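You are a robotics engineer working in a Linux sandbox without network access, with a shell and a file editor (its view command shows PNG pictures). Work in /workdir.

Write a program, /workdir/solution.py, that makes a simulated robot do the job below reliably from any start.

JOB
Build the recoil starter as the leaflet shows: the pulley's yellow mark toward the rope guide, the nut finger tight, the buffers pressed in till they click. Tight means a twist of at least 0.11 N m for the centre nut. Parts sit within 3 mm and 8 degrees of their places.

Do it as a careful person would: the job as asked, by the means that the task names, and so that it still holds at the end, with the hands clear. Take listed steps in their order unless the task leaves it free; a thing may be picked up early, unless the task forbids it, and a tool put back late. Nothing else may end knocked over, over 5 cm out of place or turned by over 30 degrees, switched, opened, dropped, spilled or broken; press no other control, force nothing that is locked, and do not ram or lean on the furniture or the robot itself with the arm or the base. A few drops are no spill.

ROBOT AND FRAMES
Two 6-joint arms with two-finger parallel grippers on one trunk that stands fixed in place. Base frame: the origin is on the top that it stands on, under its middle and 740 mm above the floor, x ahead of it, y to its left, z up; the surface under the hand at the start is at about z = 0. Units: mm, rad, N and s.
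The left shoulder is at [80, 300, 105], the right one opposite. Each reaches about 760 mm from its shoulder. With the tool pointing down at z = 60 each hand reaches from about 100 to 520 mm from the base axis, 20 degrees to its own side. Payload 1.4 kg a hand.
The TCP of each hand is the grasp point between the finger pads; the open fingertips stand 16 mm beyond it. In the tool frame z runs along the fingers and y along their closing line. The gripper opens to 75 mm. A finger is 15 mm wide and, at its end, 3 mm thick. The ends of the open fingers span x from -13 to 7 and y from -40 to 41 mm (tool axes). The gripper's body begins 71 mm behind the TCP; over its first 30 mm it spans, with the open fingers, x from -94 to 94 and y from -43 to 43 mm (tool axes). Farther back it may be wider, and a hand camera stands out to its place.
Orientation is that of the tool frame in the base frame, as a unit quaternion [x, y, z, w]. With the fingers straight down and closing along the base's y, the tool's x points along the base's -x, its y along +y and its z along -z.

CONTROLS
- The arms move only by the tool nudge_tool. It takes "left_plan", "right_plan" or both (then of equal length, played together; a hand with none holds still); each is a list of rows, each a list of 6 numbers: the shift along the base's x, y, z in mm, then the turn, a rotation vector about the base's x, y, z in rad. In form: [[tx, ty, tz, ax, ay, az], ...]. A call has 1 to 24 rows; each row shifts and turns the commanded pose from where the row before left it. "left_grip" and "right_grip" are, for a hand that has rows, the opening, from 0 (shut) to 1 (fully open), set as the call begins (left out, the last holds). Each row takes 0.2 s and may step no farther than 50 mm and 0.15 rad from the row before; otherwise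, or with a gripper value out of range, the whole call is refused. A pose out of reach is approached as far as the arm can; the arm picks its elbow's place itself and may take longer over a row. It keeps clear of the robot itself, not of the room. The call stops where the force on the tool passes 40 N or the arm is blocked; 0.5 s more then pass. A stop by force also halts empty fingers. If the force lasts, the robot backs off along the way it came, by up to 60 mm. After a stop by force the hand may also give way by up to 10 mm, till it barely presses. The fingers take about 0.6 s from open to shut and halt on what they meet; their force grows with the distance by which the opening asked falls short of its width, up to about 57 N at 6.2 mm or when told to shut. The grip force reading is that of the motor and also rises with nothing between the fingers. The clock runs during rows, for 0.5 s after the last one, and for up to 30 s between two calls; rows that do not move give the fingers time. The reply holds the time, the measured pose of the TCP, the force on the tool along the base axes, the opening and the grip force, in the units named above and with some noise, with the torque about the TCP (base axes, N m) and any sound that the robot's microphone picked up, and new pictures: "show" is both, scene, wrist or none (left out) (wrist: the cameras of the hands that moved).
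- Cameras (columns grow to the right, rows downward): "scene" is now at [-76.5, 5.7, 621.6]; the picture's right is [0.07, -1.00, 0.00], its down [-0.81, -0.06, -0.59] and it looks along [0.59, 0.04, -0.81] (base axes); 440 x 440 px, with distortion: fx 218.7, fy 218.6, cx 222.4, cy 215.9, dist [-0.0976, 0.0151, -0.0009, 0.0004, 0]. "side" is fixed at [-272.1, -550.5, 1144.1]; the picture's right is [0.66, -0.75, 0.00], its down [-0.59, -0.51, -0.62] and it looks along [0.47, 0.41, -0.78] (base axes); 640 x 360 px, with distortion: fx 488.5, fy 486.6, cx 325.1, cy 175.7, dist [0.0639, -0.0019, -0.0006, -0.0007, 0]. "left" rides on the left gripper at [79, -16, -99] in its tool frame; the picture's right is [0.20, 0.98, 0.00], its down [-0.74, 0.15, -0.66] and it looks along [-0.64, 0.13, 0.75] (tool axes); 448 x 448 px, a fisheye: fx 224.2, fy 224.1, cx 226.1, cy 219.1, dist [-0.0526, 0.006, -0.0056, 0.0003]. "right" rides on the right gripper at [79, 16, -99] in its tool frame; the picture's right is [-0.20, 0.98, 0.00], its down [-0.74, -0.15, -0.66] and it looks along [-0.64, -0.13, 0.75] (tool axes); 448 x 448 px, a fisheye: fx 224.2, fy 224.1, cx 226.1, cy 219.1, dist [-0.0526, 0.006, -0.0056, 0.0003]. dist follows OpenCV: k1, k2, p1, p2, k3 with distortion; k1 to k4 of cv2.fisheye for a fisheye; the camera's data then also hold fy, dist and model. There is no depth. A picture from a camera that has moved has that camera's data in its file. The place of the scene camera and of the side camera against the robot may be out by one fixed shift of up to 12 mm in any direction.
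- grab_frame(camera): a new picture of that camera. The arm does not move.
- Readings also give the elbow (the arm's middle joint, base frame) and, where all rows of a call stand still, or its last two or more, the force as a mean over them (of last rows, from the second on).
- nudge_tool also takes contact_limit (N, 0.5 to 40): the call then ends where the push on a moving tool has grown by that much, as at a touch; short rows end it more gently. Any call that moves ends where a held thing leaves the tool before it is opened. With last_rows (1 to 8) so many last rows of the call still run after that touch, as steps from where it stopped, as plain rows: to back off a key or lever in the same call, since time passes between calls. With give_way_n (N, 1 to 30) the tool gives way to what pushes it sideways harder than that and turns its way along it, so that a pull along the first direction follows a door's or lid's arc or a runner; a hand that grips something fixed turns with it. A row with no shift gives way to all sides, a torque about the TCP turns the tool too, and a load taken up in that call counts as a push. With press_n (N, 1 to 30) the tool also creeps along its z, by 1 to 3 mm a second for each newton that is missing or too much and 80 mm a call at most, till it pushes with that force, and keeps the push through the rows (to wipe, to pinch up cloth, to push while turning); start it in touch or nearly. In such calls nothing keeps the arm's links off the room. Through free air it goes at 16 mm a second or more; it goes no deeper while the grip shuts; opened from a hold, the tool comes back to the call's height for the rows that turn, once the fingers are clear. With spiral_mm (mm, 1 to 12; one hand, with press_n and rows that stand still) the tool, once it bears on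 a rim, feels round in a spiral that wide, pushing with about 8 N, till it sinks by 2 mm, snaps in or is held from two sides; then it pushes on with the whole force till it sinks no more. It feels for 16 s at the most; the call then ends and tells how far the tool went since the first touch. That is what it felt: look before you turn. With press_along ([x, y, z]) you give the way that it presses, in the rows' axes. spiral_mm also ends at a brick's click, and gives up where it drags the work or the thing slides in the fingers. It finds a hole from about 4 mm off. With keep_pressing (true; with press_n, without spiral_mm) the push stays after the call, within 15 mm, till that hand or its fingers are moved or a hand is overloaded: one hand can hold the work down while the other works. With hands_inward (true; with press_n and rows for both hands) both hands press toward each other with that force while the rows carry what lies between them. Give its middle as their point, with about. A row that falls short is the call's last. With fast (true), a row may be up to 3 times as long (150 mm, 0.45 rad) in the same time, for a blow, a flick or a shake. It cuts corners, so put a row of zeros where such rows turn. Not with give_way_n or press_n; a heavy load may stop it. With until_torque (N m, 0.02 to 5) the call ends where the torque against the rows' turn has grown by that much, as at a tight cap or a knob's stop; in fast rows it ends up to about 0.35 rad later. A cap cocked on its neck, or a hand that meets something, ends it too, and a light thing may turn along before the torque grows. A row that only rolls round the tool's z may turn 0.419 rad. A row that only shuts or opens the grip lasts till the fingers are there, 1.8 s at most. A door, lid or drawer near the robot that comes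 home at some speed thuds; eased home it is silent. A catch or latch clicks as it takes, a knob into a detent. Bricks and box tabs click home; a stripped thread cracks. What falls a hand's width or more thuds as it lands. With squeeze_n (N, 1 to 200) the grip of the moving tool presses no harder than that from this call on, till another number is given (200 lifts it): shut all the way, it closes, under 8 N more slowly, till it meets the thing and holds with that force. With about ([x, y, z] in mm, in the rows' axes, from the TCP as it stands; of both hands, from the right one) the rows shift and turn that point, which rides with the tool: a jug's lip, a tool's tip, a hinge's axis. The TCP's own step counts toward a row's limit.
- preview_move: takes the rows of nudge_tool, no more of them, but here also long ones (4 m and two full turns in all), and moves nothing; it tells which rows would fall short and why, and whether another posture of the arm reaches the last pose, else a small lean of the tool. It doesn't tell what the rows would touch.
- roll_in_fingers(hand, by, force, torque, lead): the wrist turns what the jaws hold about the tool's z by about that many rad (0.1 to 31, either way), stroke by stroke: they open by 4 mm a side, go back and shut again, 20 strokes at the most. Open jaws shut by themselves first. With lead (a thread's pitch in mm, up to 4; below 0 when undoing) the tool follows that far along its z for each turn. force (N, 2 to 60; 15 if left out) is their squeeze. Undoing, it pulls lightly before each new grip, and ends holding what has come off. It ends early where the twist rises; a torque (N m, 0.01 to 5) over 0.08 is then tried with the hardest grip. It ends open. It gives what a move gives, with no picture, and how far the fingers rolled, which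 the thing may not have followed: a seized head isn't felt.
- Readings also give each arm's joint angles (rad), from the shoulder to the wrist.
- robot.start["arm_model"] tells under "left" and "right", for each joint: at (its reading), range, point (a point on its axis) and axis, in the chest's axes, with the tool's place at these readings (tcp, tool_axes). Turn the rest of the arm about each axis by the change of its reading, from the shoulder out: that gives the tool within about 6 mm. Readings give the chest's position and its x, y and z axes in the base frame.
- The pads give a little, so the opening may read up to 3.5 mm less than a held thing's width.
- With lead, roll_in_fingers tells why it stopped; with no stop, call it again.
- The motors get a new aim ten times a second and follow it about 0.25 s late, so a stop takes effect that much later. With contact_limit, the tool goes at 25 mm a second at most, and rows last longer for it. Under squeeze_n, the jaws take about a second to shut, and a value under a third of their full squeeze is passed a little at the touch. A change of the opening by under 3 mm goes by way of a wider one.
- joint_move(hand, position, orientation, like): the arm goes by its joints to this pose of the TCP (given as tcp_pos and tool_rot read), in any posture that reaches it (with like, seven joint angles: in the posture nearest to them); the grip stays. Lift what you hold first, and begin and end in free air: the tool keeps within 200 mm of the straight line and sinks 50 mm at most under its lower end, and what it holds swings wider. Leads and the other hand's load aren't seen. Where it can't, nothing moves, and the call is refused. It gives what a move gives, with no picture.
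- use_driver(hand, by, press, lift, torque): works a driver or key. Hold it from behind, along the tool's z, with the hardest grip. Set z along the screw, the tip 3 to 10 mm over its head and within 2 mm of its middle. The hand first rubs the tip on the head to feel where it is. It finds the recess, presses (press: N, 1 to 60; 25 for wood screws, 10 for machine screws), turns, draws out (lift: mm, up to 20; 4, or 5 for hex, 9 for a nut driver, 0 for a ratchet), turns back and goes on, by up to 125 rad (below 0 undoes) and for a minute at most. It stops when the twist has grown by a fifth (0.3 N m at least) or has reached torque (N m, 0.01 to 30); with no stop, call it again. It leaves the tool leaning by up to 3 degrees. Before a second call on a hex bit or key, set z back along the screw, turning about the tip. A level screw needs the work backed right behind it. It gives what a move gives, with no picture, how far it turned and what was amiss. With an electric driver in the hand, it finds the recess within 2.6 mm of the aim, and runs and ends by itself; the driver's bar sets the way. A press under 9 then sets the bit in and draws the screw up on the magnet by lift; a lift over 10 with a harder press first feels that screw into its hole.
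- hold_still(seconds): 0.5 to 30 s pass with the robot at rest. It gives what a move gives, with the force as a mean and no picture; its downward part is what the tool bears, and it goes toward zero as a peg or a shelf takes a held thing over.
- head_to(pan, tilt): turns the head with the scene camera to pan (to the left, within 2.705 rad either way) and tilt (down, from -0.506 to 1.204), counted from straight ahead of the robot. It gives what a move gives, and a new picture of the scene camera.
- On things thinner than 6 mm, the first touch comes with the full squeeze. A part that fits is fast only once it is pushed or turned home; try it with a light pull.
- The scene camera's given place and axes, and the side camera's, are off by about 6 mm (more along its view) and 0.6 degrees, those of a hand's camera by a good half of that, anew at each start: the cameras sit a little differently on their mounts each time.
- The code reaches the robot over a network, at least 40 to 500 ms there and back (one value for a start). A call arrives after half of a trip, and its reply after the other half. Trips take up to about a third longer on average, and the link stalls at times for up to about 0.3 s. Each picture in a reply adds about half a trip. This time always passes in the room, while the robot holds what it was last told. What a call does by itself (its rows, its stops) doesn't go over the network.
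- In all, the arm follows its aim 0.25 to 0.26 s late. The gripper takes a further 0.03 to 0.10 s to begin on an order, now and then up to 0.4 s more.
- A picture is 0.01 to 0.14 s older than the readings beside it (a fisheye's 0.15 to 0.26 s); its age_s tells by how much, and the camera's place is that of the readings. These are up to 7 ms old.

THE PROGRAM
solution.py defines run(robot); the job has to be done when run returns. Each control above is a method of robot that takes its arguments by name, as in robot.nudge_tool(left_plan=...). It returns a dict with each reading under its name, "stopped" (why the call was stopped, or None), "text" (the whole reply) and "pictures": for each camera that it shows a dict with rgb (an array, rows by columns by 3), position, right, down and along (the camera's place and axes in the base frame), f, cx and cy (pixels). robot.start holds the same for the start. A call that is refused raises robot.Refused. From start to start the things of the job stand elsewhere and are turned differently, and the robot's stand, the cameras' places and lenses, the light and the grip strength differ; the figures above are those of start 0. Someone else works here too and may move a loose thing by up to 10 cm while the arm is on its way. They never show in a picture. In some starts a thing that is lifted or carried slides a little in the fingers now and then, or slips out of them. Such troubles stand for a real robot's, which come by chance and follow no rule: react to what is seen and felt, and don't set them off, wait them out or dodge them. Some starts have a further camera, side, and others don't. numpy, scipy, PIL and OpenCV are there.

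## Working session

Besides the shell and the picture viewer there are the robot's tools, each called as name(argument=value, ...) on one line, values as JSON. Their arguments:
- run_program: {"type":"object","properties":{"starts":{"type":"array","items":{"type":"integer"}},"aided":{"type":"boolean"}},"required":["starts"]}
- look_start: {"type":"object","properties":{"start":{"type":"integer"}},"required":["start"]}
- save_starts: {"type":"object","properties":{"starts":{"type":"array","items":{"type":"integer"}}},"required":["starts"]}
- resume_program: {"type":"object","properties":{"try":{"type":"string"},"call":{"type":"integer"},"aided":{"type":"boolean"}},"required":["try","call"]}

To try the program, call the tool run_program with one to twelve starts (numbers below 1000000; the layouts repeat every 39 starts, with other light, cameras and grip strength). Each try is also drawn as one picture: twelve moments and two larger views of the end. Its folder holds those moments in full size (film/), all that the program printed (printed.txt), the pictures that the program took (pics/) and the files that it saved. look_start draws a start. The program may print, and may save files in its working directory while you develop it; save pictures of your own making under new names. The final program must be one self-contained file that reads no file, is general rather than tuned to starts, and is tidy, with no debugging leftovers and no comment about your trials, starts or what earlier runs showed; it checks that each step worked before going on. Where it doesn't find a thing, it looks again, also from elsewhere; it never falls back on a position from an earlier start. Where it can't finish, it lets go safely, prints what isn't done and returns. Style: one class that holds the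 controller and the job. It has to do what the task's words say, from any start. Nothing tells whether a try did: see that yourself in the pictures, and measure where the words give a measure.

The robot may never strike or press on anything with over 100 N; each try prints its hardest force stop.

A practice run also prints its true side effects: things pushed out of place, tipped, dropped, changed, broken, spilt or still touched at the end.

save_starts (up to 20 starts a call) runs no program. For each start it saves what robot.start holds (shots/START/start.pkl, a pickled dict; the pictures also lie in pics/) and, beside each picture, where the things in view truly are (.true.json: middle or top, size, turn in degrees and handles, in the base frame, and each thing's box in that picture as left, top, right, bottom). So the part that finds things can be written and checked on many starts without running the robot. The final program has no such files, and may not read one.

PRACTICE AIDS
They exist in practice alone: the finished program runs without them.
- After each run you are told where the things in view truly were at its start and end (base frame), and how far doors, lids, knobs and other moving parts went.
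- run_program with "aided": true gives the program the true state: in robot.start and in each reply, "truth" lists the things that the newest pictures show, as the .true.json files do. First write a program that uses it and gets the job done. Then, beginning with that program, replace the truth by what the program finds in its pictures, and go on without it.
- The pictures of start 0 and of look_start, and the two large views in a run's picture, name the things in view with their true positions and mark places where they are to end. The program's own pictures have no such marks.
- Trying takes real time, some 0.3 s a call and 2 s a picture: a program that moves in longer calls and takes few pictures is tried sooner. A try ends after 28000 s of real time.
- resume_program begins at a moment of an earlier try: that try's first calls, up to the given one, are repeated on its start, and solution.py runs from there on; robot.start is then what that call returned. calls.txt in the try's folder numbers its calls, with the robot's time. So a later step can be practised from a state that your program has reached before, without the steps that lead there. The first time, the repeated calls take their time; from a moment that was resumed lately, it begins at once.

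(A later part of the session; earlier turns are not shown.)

```bash
cd /workdir; cat src/m_control.py src/n_handling.py
```

```text
# ---------------------------------------------------------------- the robot and the job

TRAVEL_HEIGHT, HOVER = 135.0, 25.0
SQUEEZE = 35
ARM_SCATTER = spread(0.55, 0.55, 0.55, 0.13, 0.13, 0.13)
TRANSFER = 3.0


class Trouble(Exception):
    """A step has not worked."""


class NoWay(Trouble):
    """A move cannot be made; nothing has moved."""


class StarterBuilder:
    def __init__(self, robot):
        self.robot, self.reply = robot, robot.start
        self.error = {hand: USUAL_ERROR for hand in HANDS}
        self.sightings = {hand: [] for hand in HANDS}
        self.bias = {hand: np.zeros(3) for hand in HANDS}
        self.mount = dict(MOUNT)
        self.command = {hand: self.reading(hand) for hand in HANDS}
        self.housing = self.held = self.working = None
        self.calibrated = False
        self.leaflet = [shift(x) @ LEAFLET for x in (-70, -35, 0, 35, 70)]
        self.things = [SimpleNamespace(kind=kind, pose=None, score=0.0, fitted=False)
                       for kind in KIND for _ in range(KIND[kind].count)]

    # ------------------------------------------------------------ moving

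    def reading(self, hand):
        pose = shift(*(self.reply[hand + "_tcp_pos"] - self.bias[hand]))
        pose[:3, :3] = Rotation.from_quat(self.reply[hand + "_tool_rot"]).as_matrix()
        return pose

    def tool(self, hand):
        return self.to_world(hand, self.reading(hand))

    def to_world(self, hand, pose):
        return true_tool(hand, backward(hand, pose), self.error[hand])

    def joints(self, hand, pose):
        return true_joints(hand, pose, self.error[hand])

    def to_read(self, hand, pose):
        q = self.joints(hand, pose)
        if leeway(q) < 0:
            raise NoWay("a pose is out of reach")
        return forward(hand, q)

    def gap(self, hand):
        return self.reply[hand + "_finger_gap"]

    def send(self, hand, path, gap=None, stride=40.0, rest=1, **options):
        """Commands the poses (as the motors read them) one after the other. Gives why it stopped, if it did."""
        rows = []
        for pose in path:
            step = step_between(self.command[hand], pose)
            count = int(max(np.linalg.norm(step[:3]) / stride, np.linalg.norm(step[3:]) / 0.145)) + 1
            rows += [(step / count).tolist()] * count
            self.command[hand] = pose
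        rows += [[0.0] * 6] * rest
        if gap is not None:
            options[hand + "_grip"] = float(np.clip(gap / FULL_GAP, 0, 1))
        for first in range(0, len(rows), 24):
            self.reply = self.robot.nudge_tool(**{hand + "_plan": rows[first:first + 24]}, **options)
            if self.reply["stopped"]:
                self.command[hand] = self.reading(hand)
                return self.reply["stopped"]
        return None

    def move(self, hand, pose, **options):
        return self.send(hand, [self.to_read(hand, pose)], **options)

    def settle(self, hand, pose, tolerance=0.6, tries=8):
        """Brings the tool to the pose, in free air, whatever it trails its command by."""
        for _ in range(tries):
            self.command[hand] = self.reading(hand)
            off = step_between(self.tool(hand), pose)
            if np.linalg.norm(off * [1, 1, 0.6, 30, 30, 30]) < tolerance:
                return
            self.move(hand, pose, stride=12)
        self.command[hand] = self.reading(hand)
        if np.linalg.norm(step_between(self.tool(hand), pose)[:3]) > 3:
            raise Trouble("the hand does not get to its place")

    def set_gap(self, hand, gap, **options):
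        self.send(hand, [], gap, rest=3, **options)

    def room(self, hand, without=()):
        """What the hand has to keep clear of."""
        things = [(BULK["bench"], np.eye(4)), (BULK["pole"], np.eye(4))]
        things += [(BULK["arm base"], shift(*arm_base(h)[:2])) for h in HANDS]
        if hand:
            things.append(([box(110, 70, -280, TIP)], self.tool(OTHER[hand])))
        if self.housing is not None:
            things.append((BULK["housing"] + BULK["surroundings"], self.housing))
            things += [(BULK["leaflet"], self.housing @ pose) for pose in self.leaflet]
        return room_of(things + [(BULK[t.kind], t.pose) for t in self.things if t.pose is not None
                                 and not any(t is other for other in without)])

    def travel(self, hand, goal, gap=None):
        """Takes the hand up, over everything on the bench and down to the goal."""
        if self.working == OTHER[hand]:
            self.park(self.working)
        self.working = hand
        room, balls = self.room(hand), hand_balls(round(max(self.gap(hand), gap or 0)))
        if self.held:
            room = self.room(hand, [self.held.part])
            load = carry(self.held.pose, BODY[self.held.part.kind].corners[::3])
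            balls = np.vstack([balls, np.c_[load, np.zeros(len(load))]])
        routes = []
        for height, reach in [(-50, 600), (75, 600)] + list(itertools.product((TRAVEL_HEIGHT, 175), (600, 340, 240, 110))):
            path = route(hand, self.tool(hand), goal, height, reach, self.error[hand])
            clear = np.array([clearances(room, balls, pose) for pose in path])
            gone = np.r_[0, np.cumsum([extent(a, b, 0) for a, b in zip(path, path[1:])])][:, None]
            wanted = np.minimum(np.minimum(clear[0] + 0.3 * gone, clear[-1] + 0.3 * (gone[-1] - gone)) - 2, 16)
            routes.append(((clear - wanted).min(), clear[1:].min(), path))
            if routes[-1][0] >= 0:
                break
        spare, least, path = max(routes, key=lambda r: r[0])
        if spare < 0 and least < 2:
            raise NoWay("there is no clear way")
        stopped = self.send(hand, [self.to_read(hand, pose) for pose in path[1:]], gap)
        if stopped:
            raise Trouble("stopped on the way: " + stopped)

    def try_travel(self, hand, goal):
        try:
            self.travel(hand, goal, FULL_GAP)
        except NoWay:
            return False
        return True

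    def park(self, hand, bearing=1.0):
        self.working = None
        self.travel(hand, within_reach(hand, [bearing * SIDE[hand], 130, 160, 0.3, 0, 0], 0.08, self.error[hand]))
        self.working = None

    def viewpoint(self, hand, point, distance, pitch=0.0, lean=0.0, roll=0.0):
        """A pose within reach, as near as may be to one that has the point that far ahead of the fingers."""
        bearing = heading(point - arm_base(hand))
        for _ in range(4):
            axes = posture(hand, bearing, 0, 0, pitch, lean, roll)[:3, :3]
            wrist = point - axes @ (WRIST_TO_TCP + distance * Z) - arm_base(hand)
            bearing = heading(wrist)
        aim = [bearing, np.hypot(*wrist[:2]), point[2] - distance * axes[2, 2], pitch, lean, roll]
        return within_reach(hand, aim, 0.08, self.error[hand])

    # ------------------------------------------------------------ looking and calibrating

    def camera(self, hand, q, error=None):
        return true_tool(hand, q, self.error[hand] if error is None else error) @ self.mount[hand]

    def place_view(self, view):
        """Gives the view its place in the world, and what the hand itself hides in it."""
        view.pose = self.camera(view.hand, view.q)
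        view.tool = view.pose @ inverse(self.mount[view.hand])
        view.blockers = [(FINGER[side], view.tool @ shift(y=side * view.gap / 2)) for side in (-1, 1)]
        return view

    def snapshot(self, hand):
        view = make_view(self.robot.grab_frame(camera=hand)["pictures"][hand])
        read = view.pose @ inverse(MOUNT[hand])
        self.bias[hand] += 0.3 * np.clip(self.reading(hand)[:3, 3] - read[:3, 3], -1, 1)
        view.hand, view.q, view.gap = hand, backward(hand, read), self.gap(hand)
        return balanced(self.place_view(view))

    def look(self, hand):
        """A new picture from the hand's camera. Where it shows the housing, it corrects the arm's model too.

        Its drift is the small displacement of the housing that the model leaves in this posture.
        """
        view = self.snapshot(hand)
        others = [(BODY[t.kind], t.pose) for t in self.things if t.fitted and BODY[t.kind].radius > 20]
        if self.held:
            others.append((BODY[self.held.part.kind], view.tool @ self.held.pose))
        found = fit(HOUSING, self.housing, [view], spread(2, 2, 2, 0.6, 0.6, 0.6), (6, 4, 3, 2, 1.5), others)
        view.drift = np.eye(4)
        if self.note_housing(view, found):
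            found = fit(HOUSING, self.housing, [view], ARM_SCATTER, (4, 3, 2, 1.5), others)
            view.drift = found.pose @ inverse(self.housing)
        return view

    def note_housing(self, view, found):
        DEBUG('  housing', view.hand, *([found.score, found.count, step_between(self.housing, found.pose) / UNITS] if found else []))
        if not found or found.score < 0.27 or found.count < 80:
            return False
        self.sightings[view.hand].append(sighting(view, found))
        self.adjust_arm(view.hand)
        self.place_view(view)
        return True

    def adjust_arm(self, hand):
        """Fits the arm's errors, and with the first arm the housing's place too, to its sightings of the housing."""
        sightings = self.sightings[hand]
        del sightings[14:-10]
        weights = [np.linalg.cholesky(np.linalg.inv(2 * doubt + np.linalg.inv(ARM_SCATTER))).T for _, _, doubt in sightings]

        def unpacked(x):
            slide = x[-3:] * [200, 200, 1] * (not self.calibrated)
            return USUAL_ERROR + x[:-3] * ERROR_SIZE, stepped(self.housing, np.insert(slide, 2, np.zeros(3)))

        def misfit(x):
            error, housing = unpacked(x)
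            return np.concatenate([x] + [weight @ step_between(self.camera(hand, q, error) @ seen, housing)
                                         for weight, (q, seen, _) in zip(weights, sightings)])

        first = np.r_[(self.error[hand] - USUAL_ERROR) / ERROR_SIZE, 0, 0, 0]
        self.error[hand], self.housing = unpacked(robust_solution(misfit, first))

    def find_mount(self, hand, views):
        """Finds how the camera sits on the hand, from where its pictures show the open fingers."""
        view = SimpleNamespace(**vars(views[0]))
        view.rgb = np.uint8(np.percentile([v.rgb for v in views], 85, axis=0))
        view.pose, view.blockers = MOUNT[hand], []
        found = max((fit(OPEN_JAWS, shift(*depth * MOUNT[hand][:3, 2]), [view], spread(5, 5, 5, 0.1, 0.1, 0.1),
                         (20, 14, 10, 6, 4, 3, 2, 1.5)) for depth in (-12, -6, 0, 6, 12)), key=lambda f: f.score)
        DEBUG('mount', hand, found.score, step_between(np.eye(4), found.pose) / UNITS)
        self.mount[hand] = inverse(found.pose) @ MOUNT[hand]

    def find_housing(self):
        """Finds the housing with the head's camera, then with the nearer hand's."""
        picture = self.robot.start["pictures"]["scene"]
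        for pan in (0.0, 0.7, -0.7, None):
            for point in red_patches(make_view(picture)):
                hand = "left" if point[1] > 0 else "right"
                self.travel(hand, self.viewpoint(hand, point, 150, 0.3))
                view = self.snapshot(hand)
                found = housing_in(view, point)
                if found and found.score > 0.27:
                    self.housing = shift(*found.pose[:2, 3]) @ turn(heading(found.pose[:, 0]) * Z)
                    self.note_housing(view, found)
                    return hand
            if pan is not None:
                picture = self.robot.head_to(pan=pan, tilt=0.95)["pictures"]["scene"]
        raise Trouble("the housing is nowhere to be seen")

    def calibrate(self, hand):
        """Finds an arm's errors from pictures of the housing, taken with the wrist at many angles."""
        views, middle = [], carry(self.housing, FLOOR * Z)
        for distance, *angles in ((150, 15, 0, 0), (135, 15, 0, 80), (125, 10, 0, -90), (125, 35, 0, 0),
                                  (125, 12, 22, -20), (125, 12, -22, 20), (105, 0, 0, 100)):
            if self.try_travel(hand, self.viewpoint(hand, middle, distance, *np.array(angles) * DEG)):
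                views.append(self.snapshot(hand))
                found = housing_in(views[-1], middle)
                if found:
                    found.pose = min((found.pose @ quarter for quarter in QUARTERS), key=lambda pose: extent(pose, self.housing))
                    self.note_housing(views[-1], found)
        if len(self.sightings[hand]) < 4:
            raise Trouble("the housing cannot be made out")
        self.find_mount(hand, views)
        self.adjust_arm(hand)
        views = [self.place_view(view) for view in views]
        if not self.calibrated:
            self.housing = max((self.housing @ quarter for quarter in QUARTERS),
                               key=lambda pose: sum(notch_evidence(view, pose) for view in views))
        fits = [fit(HOUSING, self.housing, [view], spread(5, 5, 5, 2, 2, 2), (7, 5, 3, 2, 1.5, 1.5)) for view in views]
        self.sightings[hand] = [sighting(view, found) for view, found in zip(views, fits) if found.score > 0.27]
        self.adjust_arm(hand)
        self.calibrated = True
        return views

    def survey(self, hand, earlier, count, height):
        """Pictures of the arm's side of the bench, from where they add most to the earlier ones."""
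        points = carry(self.housing, grid(*WORK_AREA * 0.88, 22.0, 5.0).reshape(-1, 3))
        near, far = (np.linalg.norm((points - arm_base(h))[:, :2], axis=1) for h in (hand, OTHER[hand]))
        points = points[(90 < near) & (near < np.minimum(far + 40, 680))]

        def sharpness(view):
            ray = view.pose[:3, 3] - points
            scale = view.focal[0] * np.sqrt(ray[:, 2] / np.linalg.norm(ray, axis=1) ** 3)
            return 0.85 * ramp(scale, 0.3, 0.8) * visible(view, points, [(HOUSING, self.housing)])

        options, chosen, views = [], [], []
        for bearing, reach, roll in itertools.product(np.arange(-1.5, 1.6, 0.25), (130, 220, 310, 400), (-1.9, 0, 1.9)):
            pose = within_reach(hand, [bearing, reach, height, 0.15, 0, roll], 0.08, self.error[hand])
            if clearances(self.room(hand), hand_balls(FULL_GAP), pose).min() > 30:
                view = SimpleNamespace(**{**vars(earlier[0]), "hand": hand, "q": self.joints(hand, pose)})
                options.append(((roll, bearing * roll), pose, sharpness(self.place_view(view))))
        need = np.prod([1 - sharpness(view) for view in earlier], axis=0)
        for _ in range(min(count, len(options))):
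            chosen.append(options.pop(np.argmax([need @ option[2] for option in options])))
            need = need * (1 - chosen[-1][2])
        for _, pose, _ in sorted(chosen, key=lambda option: option[0]):
            if self.try_travel(hand, pose):
                views.append(self.look(hand))
        return views

    def find_leaflet(self, views):
        """Narrows down where the leaflet may stand."""
        foot = carry(self.housing @ LEAFLET, np.c_[np.linspace(-270, 270, 9), np.full(9, 30), np.zeros(9)])
        views = sorted(views, key=lambda view: -visible(view, foot).sum())[:6]
        found = max((fit(SHEET, self.housing @ pose, views, spread(30, 30, 2, 1, 1, 4), (20, 15, 10, 7, 5, 3, 2))
                     for pose in self.leaflet), key=lambda f: f.score)
        DEBUG('leaflet', found.score, step_between(LEAFLET, inverse(self.housing) @ found.pose) / UNITS)
        if found.score > GOOD_FIT:
            self.leaflet = [inverse(self.housing) @ found.pose]

    def floors(self, kind=None):
        """The flat things on which a thing of that kind may lie."""
        return [(BULK["housing"][:1] + BULK["housing"][3:4], self.housing)] + [
            (FLOORS[t.kind], t.pose) for t in self.things if t.kind in FLOORS and kind not in FLOORS and t.pose is not None]

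    def screens(self):
        """The large things that can hide a part, as (body, pose)."""
        columns = [(COLUMN, shift(*foot[:2])) for foot in (np.zeros(3), *map(arm_base, HANDS))]
        return columns + [(HOUSING, self.housing), (SHEET, self.housing @ self.leaflet[len(self.leaflet) // 2])]

    def take_stock(self, views, wanted=None):
        """Checks the loose things against new pictures, and seeks in them the wanted kind and what is missing."""
        points = carry(self.housing, grid(*WORK_AREA, CELL))
        behind = carry(inverse(self.screens()[-1][1]), points)
        free = (abs(behind[..., 0]) > 225) | (behind[..., 2] > 4)
        for kinds in (FLAT_THINGS, [kind for kind in KIND if kind not in FLAT_THINGS]):
            loose = [t for t in self.things if t.kind in kinds and not t.fitted]
            screens, finds = self.screens(), []
            if kinds is not FLAT_THINGS:
                points[..., 2] = ground(points, self.floors())
            for thing in (t for t in loose if t.pose is not None):
                chosen = best_views(views, thing.kind, middle_of(thing.kind, thing.pose), screens)
                again = fit(BODY[thing.kind], thing.pose, chosen, spread(3, 3, 1, 1, 1, 5), others=screens)
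                again = again if chosen else thing
                if again.score > 0.7 * GOOD_FIT:
                    finds.append(SimpleNamespace(kind=thing.kind, pose=again.pose, score=again.score))
            sought = [kind for kind in kinds if kind == wanted
                      or sum(f.kind == kind and f.score > GOOD_FIT for f in finds) < sum(t.kind == kind for t in loose)]
            rgb = mosaic(views, points + 7 * Z, screens) if sought else None
            for kind in sought:
                for cell, yaw in likely_places(kind, rgb, free, KIND[kind].count + 4):
                    spot = points[cell]
                    chosen = best_views(views, kind, spot + 6 * Z, screens)
                    found = chosen and match(kind, spot, yaw + heading(self.housing[:, 0]), chosen, screens, self.floors(kind))
                    DEBUG('   cand', kind, spot, found and found.score)
                    if found and found.score > GOOD_FIT:
                        finds.append(SimpleNamespace(kind=kind, pose=found.pose, score=found.score))
            taken = []
            for find in sorted(finds, key=lambda f: -f.score):
                thing = next((t for t in loose if t.kind == find.kind and not any(t is u for u in taken)), None)
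                if thing and not any(overlap(find, other) for other in taken):
                    thing.pose, thing.score = find.pose, find.score
                    taken.append(thing)
            for thing in loose:
                if not any(thing is other for other in taken):
                    thing.pose = None

    def nearer_hand(self, point):
        return min(HANDS, key=lambda hand: abs(np.linalg.norm((point - arm_base(hand))[:2]) - 250) - 40 * (hand == self.working))

    def views_of(self, point, distance, rolls=(-0.9, 0.9), hand=None):
        """Close pictures of a point from two sides."""
        hand, views = hand or self.nearer_hand(point), []
        for roll in sorted(rolls, key=lambda roll: abs(roll - posture_of(hand, self.tool(hand))[5])):
            for more, pitch in itertools.product((0, 30, 70), (0.1, 0.4)):
                pose = self.viewpoint(hand, point, distance + more, pitch, 0, roll)
                if clearances(self.room(hand), hand_balls(FULL_GAP), pose).min() > 14 and self.try_travel(hand, pose):
                    views.append(self.look(hand))
                    break
        return [self.place_view(view) for view in views]

    def loose(self, kind):
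        return [t for t in self.things if t.kind == kind and t.pose is not None and not t.fitted]

    def locate(self, kind, near=None):
        """A loose part of that kind, just now seen from close by; the one near the point, if one is given."""
        for attempt in range(5):
            known = sorted(self.loose(kind), key=lambda t: -t.score)
            if near is None and known:
                near = middle_of(kind, known[0].pose)
            if near is None:
                views = []
                for hand in sorted(HANDS, key=lambda hand: hand != self.working):
                    views += self.views_of(carry(self.housing, FLOOR * Z), 130, [attempt % 3 - 1], hand)
                    views += self.survey(hand, views, 7, 120 + 50 * (attempt % 2))
                self.take_stock(views, kind)
                continue
            self.take_stock(self.views_of(near, 45 + 0.5 * BODY[kind].radius), kind)
            for thing in sorted(self.loose(kind), key=lambda t: np.linalg.norm(middle_of(kind, t.pose) - near)):
                if np.linalg.norm(middle_of(kind, thing.pose) - near) < 45:
                    DEBUG('located', kind, thing.score, middle_of(kind, thing.pose), 'tilt', tilt_of(thing.pose) / DEG, TRUE(self, kind))
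                    return thing
            if not self.loose(kind):
                self.take_stock(self.views_of(near, 150, (-1.7, 0, 1.7)), kind)
            near = None
        raise Trouble(f"no {kind} is to be found")

    # ------------------------------------------------------------ planning

    def free_spots(self, thing):
        """Clear spots on the bench: near the thing, between the arms, and handy for each arm."""
        points = carry(self.housing, grid((-340, -250), (340, 130), 15.0, 8.0).reshape(-1, 3))
        clear = distances(self.room(None, [thing]), points)[1:].min(0) - BODY[thing.kind].radius
        left, right = (np.linalg.norm((points - arm_base(hand))[:, :2], axis=1) for hand in HANDS)
        between, spots = np.maximum(left, right), []
        cramped = np.where(clear > 8, 3 * np.maximum(75 - clear, 0), np.inf)
        for way in (np.linalg.norm(points - thing.pose[:3, 3], axis=1), between, between, abs(left - 280), abs(right - 280)):
            best = np.argmin(way + cramped)
            if np.isfinite(cramped[best]):
                spots.append(points[best] * [1, 1, 0])
                cramped[np.linalg.norm(points - points[best], axis=1) < 50] = np.inf
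        return spots

    def plan(self, thing, seats, lift):
        """The first of the transfers that bring a thing to one of the seats or, with none, to another spot."""
        kind, room, turns = thing.kind, self.room(None, [thing]), symmetries(thing.kind)
        holds = list(itertools.product(HANDS, GRASPS[kind]))
        in_part = np.array([turns @ grasp.pose for grasp in GRASPS[kind]])
        sunk = carry(thing.pose, BODY[kind].corners)[:, 2].min() - ground(middle_of(kind, thing.pose), self.floors(kind))
        places, tools, costs, gaps = [], ([], []), ([], []), {}

        def add(pose, seat=False):
            places.append(pose)
            for k, poses in enumerate((pose @ in_part, pose @ in_part if seat else eased(kind, pose, pose @ in_part))):
                tools[k].append(np.vstack([poses, poses]))
                cost = np.vstack([strain(hand, poses, lift if seat else HOVER, self.error[hand]) for hand in HANDS])
                extra = [[grasp.cost * (1 + 3 * seat) if k else np.inf if seat else TRANSFER] for _, grasp in holds]
                costs[k].append(np.where(seat | (tools[k][-1][..., 2, 2] < -0.7), cost + extra, np.inf))

        def search(goals):
            least = [np.array([cost.min(1) for cost in side]) for side in costs]
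            while True:
                total, chain = cheapest_chain(*least, goals)
                steps = [(k, place, hold, costs[k][place][hold].argmin())
                         for source, hold, target in chain for k, place in enumerate((source, target))]
                unchecked = [step for step in steps if step not in gaps]
                if not unchecked:
                    return total, steps
                for k, place, hold, way in unchecked:
                    cost, gaps[k, place, hold, way] = crowding(room, tools[k][place][hold, way], holds[hold][1].width)
                    costs[k][place][hold, way] += cost
                    least[k][place, hold] = costs[k][place][hold].min()

        add(shift(z=-sunk * (abs(sunk) < 3)) @ thing.pose)
        for pose in seats:
            add(pose, True)
        goals = range(1, len(places))
        total, steps = search(goals) if seats else (np.inf, [])
        if total > 2 * TRANSFER + 1:
            for spot, rest in itertools.product(self.free_spots(thing), KIND[kind].stands):
                for yaw in headings(kind, rest, 30 * DEG):
                    add(resting(kind, rest, yaw, spot))
            total, steps = search(goals or [k for k, pose in enumerate(places) if extent(pose, thing.pose, 0) > 40 + BODY[kind].radius])
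        DEBUG('plan', kind, total, [(holds[h][0], int(p), int(h) % len(in_part), (posture_of(holds[h][0], tools[k][p][h, w])[3:] / DEG).round(), gaps[k, p, h, w]) for k, p, h, w in steps])
        if not steps:
            raise NoWay(f"there is no way to take the {kind}")
        (_, _, hold, way), (_, place, _, other_way) = steps[:2]
        hand, grasp = holds[hold]
        return SimpleNamespace(hand=hand, grasp=turns[way] @ grasp.pose, width=grasp.width, gaps=[gaps[step] for step in steps[:2]],
                               target=tools[1][place][hold, other_way] @ inverse(turns[way] @ grasp.pose), seated=place in goals)

    # ------------------------------------------------------------ handling

    def others(self, *without):
        """What can hide a part in a close picture."""
        return [(HOUSING, self.housing), (SHAFT, self.housing)] + [
            (BODY[t.kind], t.pose) for t in self.things if t.fitted and not any(t is other for other in without)]

    def pick(self, thing, way):
        """Takes hold of a thing, after a last look at it, and lifts it."""
        hand, body = way.hand, BODY[thing.kind]
        self.travel(hand, shift(z=HOVER) @ thing.pose @ way.grasp, way.gaps[0])
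        seen = fit(body, thing.pose, [self.look(hand)], spread(1.5, 1.5, 0.4, 0.3, 0.3, 2), (5, 4, 3, 2, 1.5), self.others(thing))
        DEBUG('hover', seen.score, seen.count, step_between(thing.pose, seen.pose) / UNITS)
        if seen.score < 0.5 * thing.score:
            raise Trouble(f"the {thing.kind} is no longer in its place")
        thing.pose = seen.pose
        self.settle(hand, shift(z=10) @ thing.pose @ way.grasp, 1.0)
        self.settle(hand, thing.pose @ way.grasp, 0.7, 3)
        in_tool = inverse(self.tool(hand)) @ thing.pose
        self.set_gap(hand, 0, squeeze_n=SQUEEZE)
        DEBUG('gripped', self.gap(hand), self.reply[hand + '_grip_force'], step_between(inverse(way.grasp), in_tool) / UNITS)
        in_tool[1, 3] = inverse(way.grasp)[1, 3]
        if not max(way.width - 4.5, 1) < self.gap(hand) < way.width + 2:
            self.let_go(hand, way.gaps[0])
            raise Trouble(f"the fingers have missed the {thing.kind}")
        self.held = SimpleNamespace(part=thing, hand=hand, pose=in_tool, gap=self.gap(hand))
        self.rise(hand, HOVER)

    def rise(self, hand, height):
        self.move(hand, within_reach(hand, posture_of(hand, shift(z=height) @ self.tool(hand)), 0.01, self.error[hand]), stride=10)

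    def let_go(self, hand, gap):
        self.set_gap(hand, gap)
        self.held = None
        self.rise(hand, HOVER)

    def check_hold(self):
        """Looks how the part lies in the fingers."""
        held = self.held
        view = self.look(held.hand)
        in_tool = SimpleNamespace(**vars(view))
        back = inverse(view.tool)
        in_tool.pose, in_tool.blockers = back @ view.pose, [(body, back @ pose) for body, pose in view.blockers]
        seen = fit(BODY[held.part.kind], held.pose, [in_tool], spread(0.7, 0.3, 0.5, 1, 1.5, 1.5), (5, 4, 3, 2, 1.5),
                   [(body, back @ pose) for body, pose in self.others(held.part)])
        DEBUG('in hand', seen.score, seen.count, step_between(held.pose, seen.pose) / UNITS, 'gap', self.gap(held.hand))
        if self.gap(held.hand) < max(held.gap - 3, 0.6 * held.gap):
            raise Trouble(f"the {held.part.kind} has slipped out of the fingers")
        held.pose = seen.pose
        return view

    def lower(self, hand, goal, push=6.0):
        """Goes straight down till the tool is at the goal or held up. Gives the height at which it stays."""
        while True:
            height = self.tool(hand)[2, 3] - goal[2, 3]
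            aim = max(height - 12, -push)
            self.move(hand, shift(z=aim) @ goal, stride=4)
            left = self.tool(hand)[2, 3] - goal[2, 3]
            DEBUG('   lower', aim, step_between(goal, self.tool(hand)) / UNITS, self.reply[hand + '_wrist_force'], self.reply['stopped'])
            if aim == -push or height - left < 2:
                return left

    def set_down(self, way):
        """Lays the held part on the bench."""
        hand, thing = way.hand, self.held.part
        goal = way.target @ inverse(self.held.pose)
        self.travel(hand, shift(z=HOVER) @ goal)
        self.settle(hand, shift(z=6) @ goal, 2.0)
        self.move(hand, shift(z=self.lower(hand, goal, 1.5)) @ goal)
        self.let_go(hand, way.gaps[1])
        thing.pose = way.target

    def insert(self, way, entry, slack=1.5, offsets=()):
        """Lowers the held part into its seat, trying beside it where it is held up."""
        hand, kind = way.hand, self.held.part.kind
        self.travel(hand, shift(z=entry + 8) @ way.target @ inverse(self.held.pose))
        way.target, height = self.check_hold().drift @ way.target, entry
        for x, y, yaw in [(0, 0, 0), *offsets]:
            goal = way.target @ shift(x, y) @ turn(yaw * DEG * Z) @ inverse(self.held.pose)
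            self.settle(hand, shift(z=height + 2.5) @ goal, 0.5, 4)
            height = self.lower(hand, goal)
            DEBUG('insert', kind, (x, y, yaw), height)
            if height < slack:
                return goal
            self.move(hand, shift(z=height + 2.5) @ goal, stride=4)
        raise Trouble(f"the {kind} does not go into its seat")
```

```bash
cd /workdir; cat src/a_geometry.py src/b_solids.py src/c_parts.py
```

```text
"""Builds the recoil starter as its leaflet shows.

Lengths are in mm. A pose is a 4 x 4 matrix. The "read" frame is what the motors report; the
"world" is the frame that the cameras establish, with the bench top at z = 0.
"""
import functools
import itertools
from types import SimpleNamespace

import cv2
import numpy as np
from scipy import ndimage
from scipy.spatial.transform import Rotation

cv2.setNumThreads(1)

# ---------------------------------------------------------------- poses

DEG = np.pi / 180
X, Y, Z = np.eye(3)


def unit(v):
    return v / (np.linalg.norm(v, axis=-1, keepdims=True) + 1e-12)


def shift(x=0.0, y=0.0, z=0.0):
    pose = np.eye(4)
    pose[:3, 3] = x, y, z
    return pose


def turn(rotvec):
    pose = np.eye(4)
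    pose[:3, :3] = cv2.Rodrigues(np.asarray(rotvec, float))[0]
    return pose


def inverse(pose):
    out = np.eye(4)
    out[:3, :3] = pose[:3, :3].T
    out[:3, 3] = -pose[:3, 3] @ pose[:3, :3]
    return out


def carry(pose, points):
    return np.asarray(points, float) @ pose[:3, :3].T + pose[:3, 3]


def stepped(pose, step):
    """The pose shifted by step[:3] and turned about its own origin by step[3:]."""
    out = turn(step[3:]) @ pose
    out[:3, 3] = pose[:3, 3] + step[:3]
    return out


def step_between(a, b):
    m = b[:3, :3] @ a[:3, :3].T
    v = np.array([m[2, 1] - m[1, 2], m[0, 2] - m[2, 0], m[1, 0] - m[0, 1]]) / 2
    cosine = (np.trace(m) - 1) / 2
    if cosine < -0.9:
        v = Rotation.from_matrix(m).as_rotvec()
    else:
        v = unit(v) * np.arctan2(np.linalg.norm(v), cosine)
    return np.r_[b[:3, 3] - a[:3, 3], v]


def heading(v):
    return np.arctan2(v[1], v[0])


def wrapped(angle, period=2 * np.pi):
    return (angle + period / 2) % period - period / 2


def tilt_of(pose):
    return np.arccos(np.clip(pose[2, 2], -1, 1))


def robust_solution(misfit, x):
    """Makes a nearly linear misfit small, giving little weight to its outliers."""
    for _ in range(3):
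        first = misfit(x)
        slopes = np.array([(misfit(x + 1e-4 * d) - first) / 1e-4 for d in np.eye(len(x))]).T
        step, weight = np.zeros(len(x)), np.ones(len(first))
        for _ in range(8):
            step = np.linalg.lstsq(slopes * weight[:, None], -first * weight, rcond=None)[0]
            weight = (1 + ((first + slopes @ step) / 3) ** 2) ** -0.4
        x = x + step
        if abs(step).max() < 0.3:
            break
    return x


# ---------------------------------------------------------------- the arms

HANDS = ("left", "right")
SIDE = {"left": 1, "right": -1}
OTHER = {"left": "right", "right": "left"}
DOWN = np.diag([-1.0, 1, -1, 1])
UPPER_ARM, FOREARM, ELBOW_BEND, WRIST = 264.03, 252.25, 0.2401, 74.0
WRIST_TO_TCP = np.array([44.0, 0, 166.3])
JOINT_RANGE = np.array([[-2.58, 2.58], [-1.536, 2.059], [0.45, 3.054], [-1.536, 1.536],
                        [0.035, 3.107], [-2.059, 2.059]])
MOUNT = {"left": shift(79, -16.4, -99.3) @ turn([-0.59983, -0.48817, 1.30321]),
         "right": shift(79, 16.4, -99.3) @ turn([-0.51469, -0.63268, 1.68905])}
FULL_GAP = 75.0
TIP = 16.0


def arm_base(hand):
    return np.array([60.0, 300.0 * SIDE[hand], 105.0])


def forward(hand, q):
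    s, fore = SIDE[hand], q[1] + q[2] - ELBOW_BEND
    wrist = shift(20 + UPPER_ARM * np.sin(q[1]) + FOREARM * np.sin(fore), 0,
                  UPPER_ARM * np.cos(q[1]) + FOREARM * np.cos(fore))
    return (shift(*arm_base(hand)) @ turn(-s * q[0] * Z) @ wrist
            @ turn((q[1] + q[2] + q[3] - np.pi) * Y) @ shift(z=-WRIST)
            @ turn(s * (q[4] - np.pi / 2) * X) @ turn(s * q[5] * Z) @ DOWN @ shift(*WRIST_TO_TCP))


def backward(hand, pose):
    """Joint angles for tool poses (of any array shape); out of reach, the elbow is straight."""
    s, m = SIDE[hand], pose[..., :3, :3]
    x, y, z = np.moveaxis(pose[..., :3, 3] - m @ WRIST_TO_TCP - arm_base(hand), -1, 0)
    yaw = np.arctan2(y, x)
    cos, sin = np.cos(yaw)[..., None], np.sin(yaw)[..., None]
    ahead, aside = cos * m[..., 0, :] + sin * m[..., 1, :], cos * m[..., 1, :] - sin * m[..., 0, :]
    pitch = np.arctan2(-ahead[..., 2], -m[..., 2, 2])
    out, up = np.hypot(x, y) - 20 + WRIST * np.sin(pitch), z + WRIST * np.cos(pitch)
    bend = np.arccos(np.clip((out ** 2 + up ** 2 - UPPER_ARM ** 2 - FOREARM ** 2) / (2 * UPPER_ARM * FOREARM), -1, 1))
    lift = np.arctan2(out, up) - np.arctan2(FOREARM * np.sin(bend), UPPER_ARM + FOREARM * np.cos(bend))
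    return np.stack([-s * yaw, lift, bend + ELBOW_BEND, pitch + np.pi - lift - bend - ELBOW_BEND,
                     np.pi / 2 + s * np.arcsin(np.clip(aside[..., 2], -1, 1)),
                     s * np.arctan2(-aside[..., 0], aside[..., 1])], -1)


def leeway(q):
    """The least distance of joint angles from a limit."""
    return np.minimum(q - JOINT_RANGE[:, 0], JOINT_RANGE[:, 1] - q).min(-1)


# An arm's error: 6 joint offsets, 4 sags, the base's shift and tilt, the tool's shift and tilt.
ERROR_UNIT = np.repeat([DEG, 1, DEG, 1, DEG], [10, 3, 2, 3, 3])
USUAL_ERROR = ERROR_UNIT * [0, 0.2, 0.2, -0.4, 0, 0, 0.47, 0.14, 0.73, 0.5, -2, 0, 0, 0, -0.65, -1, 0, 1.3, 0, -0.1, 0]
ERROR_SIZE = ERROR_UNIT * [0.4, 0.3, 0.4, 3, 2, 2.5, 0.15, 0.15, 0.2, 0.2, 11, 4, 2.5, 0.25, 0.3, 0.3, 0.3, 0.4, 0.2, 0.2, 0.3]


def joint_error(q, error):
    _, lift, elbow, wrist, lean, _ = np.moveaxis(q, -1, 0)
    pitch = lift + elbow + wrist - np.pi
    hang = -np.sin(pitch) * np.sin(lean)
    fore = np.sin(lift + elbow - ELBOW_BEND) + 0.4 * hang
    load = [0 * lift, np.sin(lift) + 0.7 * fore - 1, fore - 1, hang, np.cos(lean) * np.cos(pitch), 0 * lift]
    return error[:6] + np.stack(load, -1) * np.r_[0, error[6:10], 0]


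def end_errors(hand, error):
    base = shift(*arm_base(hand))
    return (shift(*error[10:13]) @ base @ turn([*error[13:15], 0]) @ inverse(base),
            shift(*error[15:18]) @ turn(error[18:21]))


def true_tool(hand, q, error):
    """Where the tool really is when the motors read these angles."""
    base, tool = end_errors(hand, error)
    return base @ forward(hand, q + joint_error(q, error)) @ tool


def true_joints(hand, pose, error):
    """The angles that the motors read when the tool really is at these poses."""
    base, tool = end_errors(hand, error)
    q = real = backward(hand, inverse(base) @ pose @ inverse(tool))
    for _ in range(3):
        q = real - joint_error(q, error)
    return q


def posture(hand, bearing, reach, height, pitch=0.0, lean=0.0, roll=0.0):
    """A tool pose from where its wrist stands round the arm's base, the TCP's height and the wrist's angles."""
    pose = turn(bearing * Z) @ turn(-pitch * Y) @ turn(lean * X) @ turn(roll * Z) @ DOWN
    pose[:3, 3] = arm_base(hand) + reach * np.array([np.cos(bearing), np.sin(bearing), 0]) + pose[:3, :3] @ WRIST_TO_TCP
    pose[2, 3] = height
    return pose


def posture_of(hand, pose):
    s, q = SIDE[hand], backward(hand, pose)
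    reach = np.linalg.norm((carry(pose, -WRIST_TO_TCP) - arm_base(hand))[:2])
    return np.array([-s * q[0], reach, pose[2, 3], np.pi - q[1:4].sum(), s * (q[4] - np.pi / 2), s * q[5]])


# ---------------------------------------------------------------- solids

def circle(radius, x=0.0, y=0.0):
    a = np.linspace(0, 2 * np.pi, 48, endpoint=False)
    return np.c_[x + radius * np.cos(a), y + radius * np.sin(a)]


def oblong(x0, x1, y0, y1):
    return np.array([[x0, y0], [x1, y0], [x1, y1], [x0, y1]], float)


def rounded_square(half, radius):
    corners = []
    for k, (sx, sy) in enumerate(CORNERS):
        a = np.linspace(k, k + 1, 9) * np.pi / 2
        corners.append(np.c_[sx * (half - radius) + radius * np.cos(a), sy * (half - radius) + radius * np.sin(a)])
    return np.vstack(corners)


CORNERS = ((1, 1), (-1, 1), (-1, -1), (1, -1))


def shell(outline, *levels, hole=False):
    """An outline drawn up through levels; a level is z, or (z, how far the outline has grown)."""
    levels = [level if isinstance(level, tuple) else (level, 0.0) for level in levels]
    along = unit(np.roll(outline, -1, 0) - outline)
    normal = np.c_[along[:, 1], -along[:, 0]]
    mitre = unit(normal + np.roll(normal, 1, 0))
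    mitre /= (mitre * normal).sum(1, keepdims=True)
    rings = np.array([np.c_[outline + mitre * grown, np.full(len(outline), z)] for z, grown in levels])
    return SimpleNamespace(rings=rings, hole=hole)


def sampled(starts, ends, first, second, spacing):
    """Points along a chain of segments, each with its tangent and the normals of its two faces."""
    lengths = np.linalg.norm(ends - starts, axis=1)
    total = np.r_[0, np.cumsum(lengths)]
    count = max(1, round(total[-1] / spacing))
    at = (np.arange(count) + 0.5) * total[-1] / count
    k = np.searchsorted(total, at) - 1
    tangent = unit(ends - starts)[k]
    return np.stack([starts[k] + tangent * (at - total[k])[:, None], tangent, first[k], second[k]], 1)


def solid(colour, shells, paint=(), spacing=1.5, cell=0.5):
    """A body of shells: its edges (point, tangent, two face normals, the way out) and its voxels.

    paint holds closed outlines of marks on its faces, each with the normal of that face.
    """
    corners = np.vstack([s.rings.reshape(-1, 3) for s in shells if not s.hole])
    low = corners.min(0) - 1.5 * cell
    voxels = np.zeros(np.ceil((corners.max(0) - low) / cell + 3).astype(int)[::-1], np.uint8)
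    edges = []
    for s in shells:
        rings, sign = s.rings, -1 if s.hole else 1
        for a, b in zip(rings, rings[1:]):
            for k, layer in enumerate(voxels):
                z = low[2] + k * cell
                if a[0, 2] <= z < b[0, 2]:
                    ring = a + (b - a) * (z - a[0, 2]) / (b[0, 2] - a[0, 2])
                    cv2.fillPoly(layer, [np.int32((ring - low)[:, :2] / cell * 16)], int(not s.hole), shift=4)
        ahead = np.roll(rings, -1, 1)
        cap = np.tile(Z, (1, rings.shape[1], 1))
        faces = np.vstack([-cap, sign * unit(np.cross((ahead - rings)[:-1], np.diff(rings, axis=0))), cap])
        for k, ring in enumerate(rings):
            edges.append(sampled(ring, ahead[k], faces[k], faces[k + 1], spacing))
            if k and ring[0, 2] - rings[k - 1, 0, 2] > 0.6 * spacing:
                edges += [sampled(rings[k - 1, [j]], ring[[j]], faces[k, [j - 1]], faces[k, [j]], spacing)
                          for j in range(len(ring))]
    body = SimpleNamespace(colour=colour, low=low, cell=cell, voxels=voxels > 0, corners=corners,
                           middle=(corners.min(0) + corners.max(0)) / 2)
    body.radius = np.linalg.norm(corners - body.middle, axis=1).max()
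    edges = np.vstack(edges)
    point, first, second = edges[:, 0], edges[:, 2], edges[:, 3]
    out, across = unit(first + second), unit(first - second)
    convex = (inside(body, point - 1.6 * cell * out) & ~inside(body, point + cell * (2 * out + 4 * across))
              & ~inside(body, point + cell * (2 * out - 4 * across)))
    marks = []
    for ring, normal in paint:
        ahead = np.roll(ring, -1, 0)
        inward = unit(np.cross(normal, ahead - ring))
        inward *= np.sign(((ring.mean(0) - ring) * inward).sum())
        marks.append(sampled(ring, ahead, np.tile(normal, (len(ring), 1)), inward, 1.5 * spacing))
    edges = np.vstack([edges[convex]] + marks)
    body.painted = np.arange(len(edges)) >= convex.sum()
    away = np.where(body.painted[:, None], edges[:, 3], edges[:, 2] + edges[:, 3] * (colour != "pale"))
    body.edges = np.hstack([edges, away[:, None]])
    return body


def inside(body, points):
    index = ((points - body.low) / body.cell + 0.5).astype(np.int32)
    nz, ny, nx = body.voxels.shape
    return body.voxels[index[..., 2].clip(0, nz - 1), index[..., 1].clip(0, ny - 1), index[..., 0].clip(0, nx - 1)]


def hidden(body, points, eye, skip=0.0):
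    """Which of the points the body hides from the eye (all in the body's frame)."""
    ray = unit(eye - points)
    to_middle = body.middle - points
    nearest = (to_middle * ray).sum(1)
    half = np.sqrt(np.maximum(body.radius ** 2 - (to_middle ** 2).sum(1) + nearest ** 2, 0))
    near = np.maximum(nearest - half, skip)
    far = np.minimum(nearest + half, np.linalg.norm(eye - points, axis=1))
    test = far > near
    if test.any():
        at = near[test, None] + (far - near)[test, None] * np.linspace(0, 1, 48) ** (1.4 if skip else 1)
        test[test] = inside(body, points[test, None] + ray[test, None] * at[..., None]).any(1)
    return test


def flat(outline, z):
    return np.c_[outline, np.full(len(outline), z)], Z



def finger(side, gap=0.0):
    """A finger's shell in the tool's frame; each level is z, back, front, inner face, outer face."""
    levels = ((-54, -65.7, 7, 3.5, 24.8), (-12.6, -29, 7, 0.9, 7.6), (14.3, -5.5, 7, 0.1, 2.8), (16, -4.8, 5.5, 0.6, 1.5))
    rings = [np.c_[oblong(back, front, *sorted(side * (gap / 2 + np.array(faces)))), np.full(4, z)]
             for z, back, front, *faces in levels]
    return SimpleNamespace(rings=np.array(rings), hole=False)


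FINGER = {side: solid("black", [finger(side)], (), 50, 0.8) for side in (-1, 1)}
OPEN_JAWS = solid("black", [finger(side, FULL_GAP) for side in (-1, 1)], (), 1.0, 0.6)


# ---------------------------------------------------------------- the kit
# The housing's frame: z along the shaft from the bench up, the rope guide's notch toward -y.

PLATE_TOP, FLOOR, NOTCH, RIM, SHAFT_TOP, STUD_TOP, SOCKET = 18.0, 22.5, 37.0, 52.0, 68.2, 90.3, 52.0
PAWL_HOLE, HUB_TOP = 18.0, 23.3
PAWL_OUTLINE = np.array([[-4, -3], [0, -6], [3.5, -4.2], [5, 1], [2.5, 8], [-2, 15], [-6, 18], [-7, 17.3]])
HEXAGON = 8.0 * np.c_[np.sin(-np.arange(6) * np.pi / 3), np.cos(np.arange(6) * np.pi / 3)]


def housing_solid():
    shells = [shell(rounded_square(66, 14), PLATE_TOP, RIM),
              shell(rounded_square(62, 10), FLOOR, RIM, hole=True),
              shell(oblong(-6.5, 6.5, -67, -60), NOTCH, RIM, hole=True)]
    for x, y in SOCKET * np.array(CORNERS):
        shells += [shell(circle(10.4, x, y), FLOOR, RIM - 0.8), shell(circle(5.8, x, y), RIM - 0.8, RIM + 2.9),
                   shell(circle(5, x, y), RIM - 12, RIM + 2.9, hole=True)]
    paint = [flat(oblong(-3, 3, -61, -43.5), FLOOR)]
    for k, x, (y, facing) in itertools.product(range(4), range(-40, 41, 8), ((-66, -Y), (-62, Y))):
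        if k or abs(x) > 20:
            wall = turn(k * np.pi / 2 * Z)
            paint.append((carry(wall, np.insert(oblong(x - 1.6, x + 1.6, 26.3, 46), 1, y, 1)), carry(wall, facing)))
    return solid("red", shells, paint, 4.0, 0.8)


HOUSING = housing_solid()
SHAFT = solid("steel", [shell(circle(6.9), FLOOR, SHAFT_TOP - 2, (SHAFT_TOP, -1.8)),
                        shell(circle(2.8), SHAFT_TOP, STUD_TOP - 1, (STUD_TOP, -0.8))])
BODY = {
    "cassette": solid("black", [shell(circle(26), 0, 11), shell(oblong(24, 33, -4, 4), 0, 6.5),
                                shell(circle(7.5), 0, 11, hole=True)], [flat(circle(23), 11)], 2.0),
    "disc": solid("steel", [shell(circle(26), 0, 1.5), shell(circle(7.5), 0, 1.5, hole=True)], (), 1.5, 0.4),
    "pulley": solid("white", [shell(circle(42), 0, 2.5), shell(circle(38), 2.5, 9), shell(circle(42), 9, 11.3),
                              shell(circle(27), 11.3, HUB_TOP), shell(circle(7.4), 0, HUB_TOP, hole=True)],
                    [flat(circle(3.2, x, 0), HUB_TOP) for x in (-PAWL_HOLE, PAWL_HOLE)]
                    + [flat(oblong(-3.5, 3.5, -41, -28), 11.3)], 2.0),
    "pawl": solid("green", [shell(PAWL_OUTLINE, 0, 8), shell(circle(2.6), (-9, -1.0), -8, 0)], (), 1.0, 0.3),
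    "bush": solid("brass", [shell(circle(9.9), 0, 9), shell(circle(7.5), 0, 9, hole=True)], (), 1.0, 0.3),
    "retainer": solid("black", [shell(circle(24), 0, 2), shell(circle(10.5), 2, 11),
                                shell(circle(3.5), 0, 11, hole=True)]),
    "nut": solid("steel", [shell(HEXAGON, 0, 12), shell(circle(3.5), 0, 12, hole=True)], (), 1.0, 0.3),
    "guide": solid("brass", [shell(oblong(-10, 10, -7.5, -2.5), 0, 18), shell(oblong(-10, 10, 2.5, 7.5), 0, 18),
                             shell(oblong(-6, 6, -3, 3), 3, 18)], (), 1.0, 0.3),
    "baffle": solid("black", [shell(rounded_square(66, 14), 0, 2.7), shell(circle(48.9), 2.7, 15),
                              shell(circle(44.8), 0, 15, hole=True)]
                    + [shell(circle(8, x, y), 0, 2.7, hole=True) for x, y in SOCKET * np.array(CORNERS)], (), 3.0, 0.6),
    "buffer": solid("blue", [shell(circle(4.6), (0, -1.2), 1.5, 10), shell(circle(9.2), (10, -1.0), 11, 20, (21, -1.0))],
                    (), 1.0, 0.3),
    "shim board": solid("pale", [shell(oblong(-36, 36, -36, 36), 0, 11), shell(oblong(11, 19, -28, 28), 11, 18),
                                 shell(oblong(-19, -11, -28, 28), 11, 18)], (), 2.5, 0.8),
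    "parts board": solid("pale", [shell(oblong(-90, 90, -56, 56), 0, 18)], (), 4.0, 1.2),
}
SHEET = solid("white", [shell(oblong(-210, 210, 0, 310), -4, 0)], (), 10, 1.0)
COLUMN = solid("black", [shell(circle(45), 0, 400)], (), 50, 5.0)


def kind_of(count=1, order=24, rests=(), stands=(np.eye(4),), reversible=False, step=30):
    """order: how often it looks the same in a full turn; rests: turns by which it can lie other than upright;
    stands: those in which it may be laid down."""
    return SimpleNamespace(count=count, order=order, rests=[np.eye(4), *rests], stands=stands, reversible=reversible,
                           step=step * DEG)


QUARTERS = [turn(k * np.pi / 2 * Z) for k in range(4)]
ON_SIDE, UPSIDE_DOWN = turn(np.pi / 2 * X), turn(np.pi * X)
PAWL_ON_BACK, PAWL_ON_BELLY = (turn(-np.pi / 2 * Y) @ turn(angle * DEG * Z) for angle in (-8.4, 160.5))
KIND = {
    "cassette": kind_of(order=1, step=15),
    "disc": kind_of(),
    "pulley": kind_of(order=1, step=12),
    "pawl": kind_of(2, 1, [PAWL_ON_BACK, PAWL_ON_BELLY, UPSIDE_DOWN], [PAWL_ON_BACK]),
    "bush": kind_of(rests=[ON_SIDE], reversible=True),
    "retainer": kind_of(),
    "nut": kind_of(order=6, rests=[turn(np.pi / 2 * Y)], reversible=True, step=20),
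    "guide": kind_of(order=2, rests=[ON_SIDE, turn(np.pi / 2 * Y)]),
    "baffle": kind_of(order=4),
    "buffer": kind_of(4, rests=[ON_SIDE, UPSIDE_DOWN], stands=[ON_SIDE]),
    "shim board": kind_of(order=2),
    "parts board": kind_of(order=2),
}
FLAT_THINGS = ("parts board", "shim board", "baffle")
```

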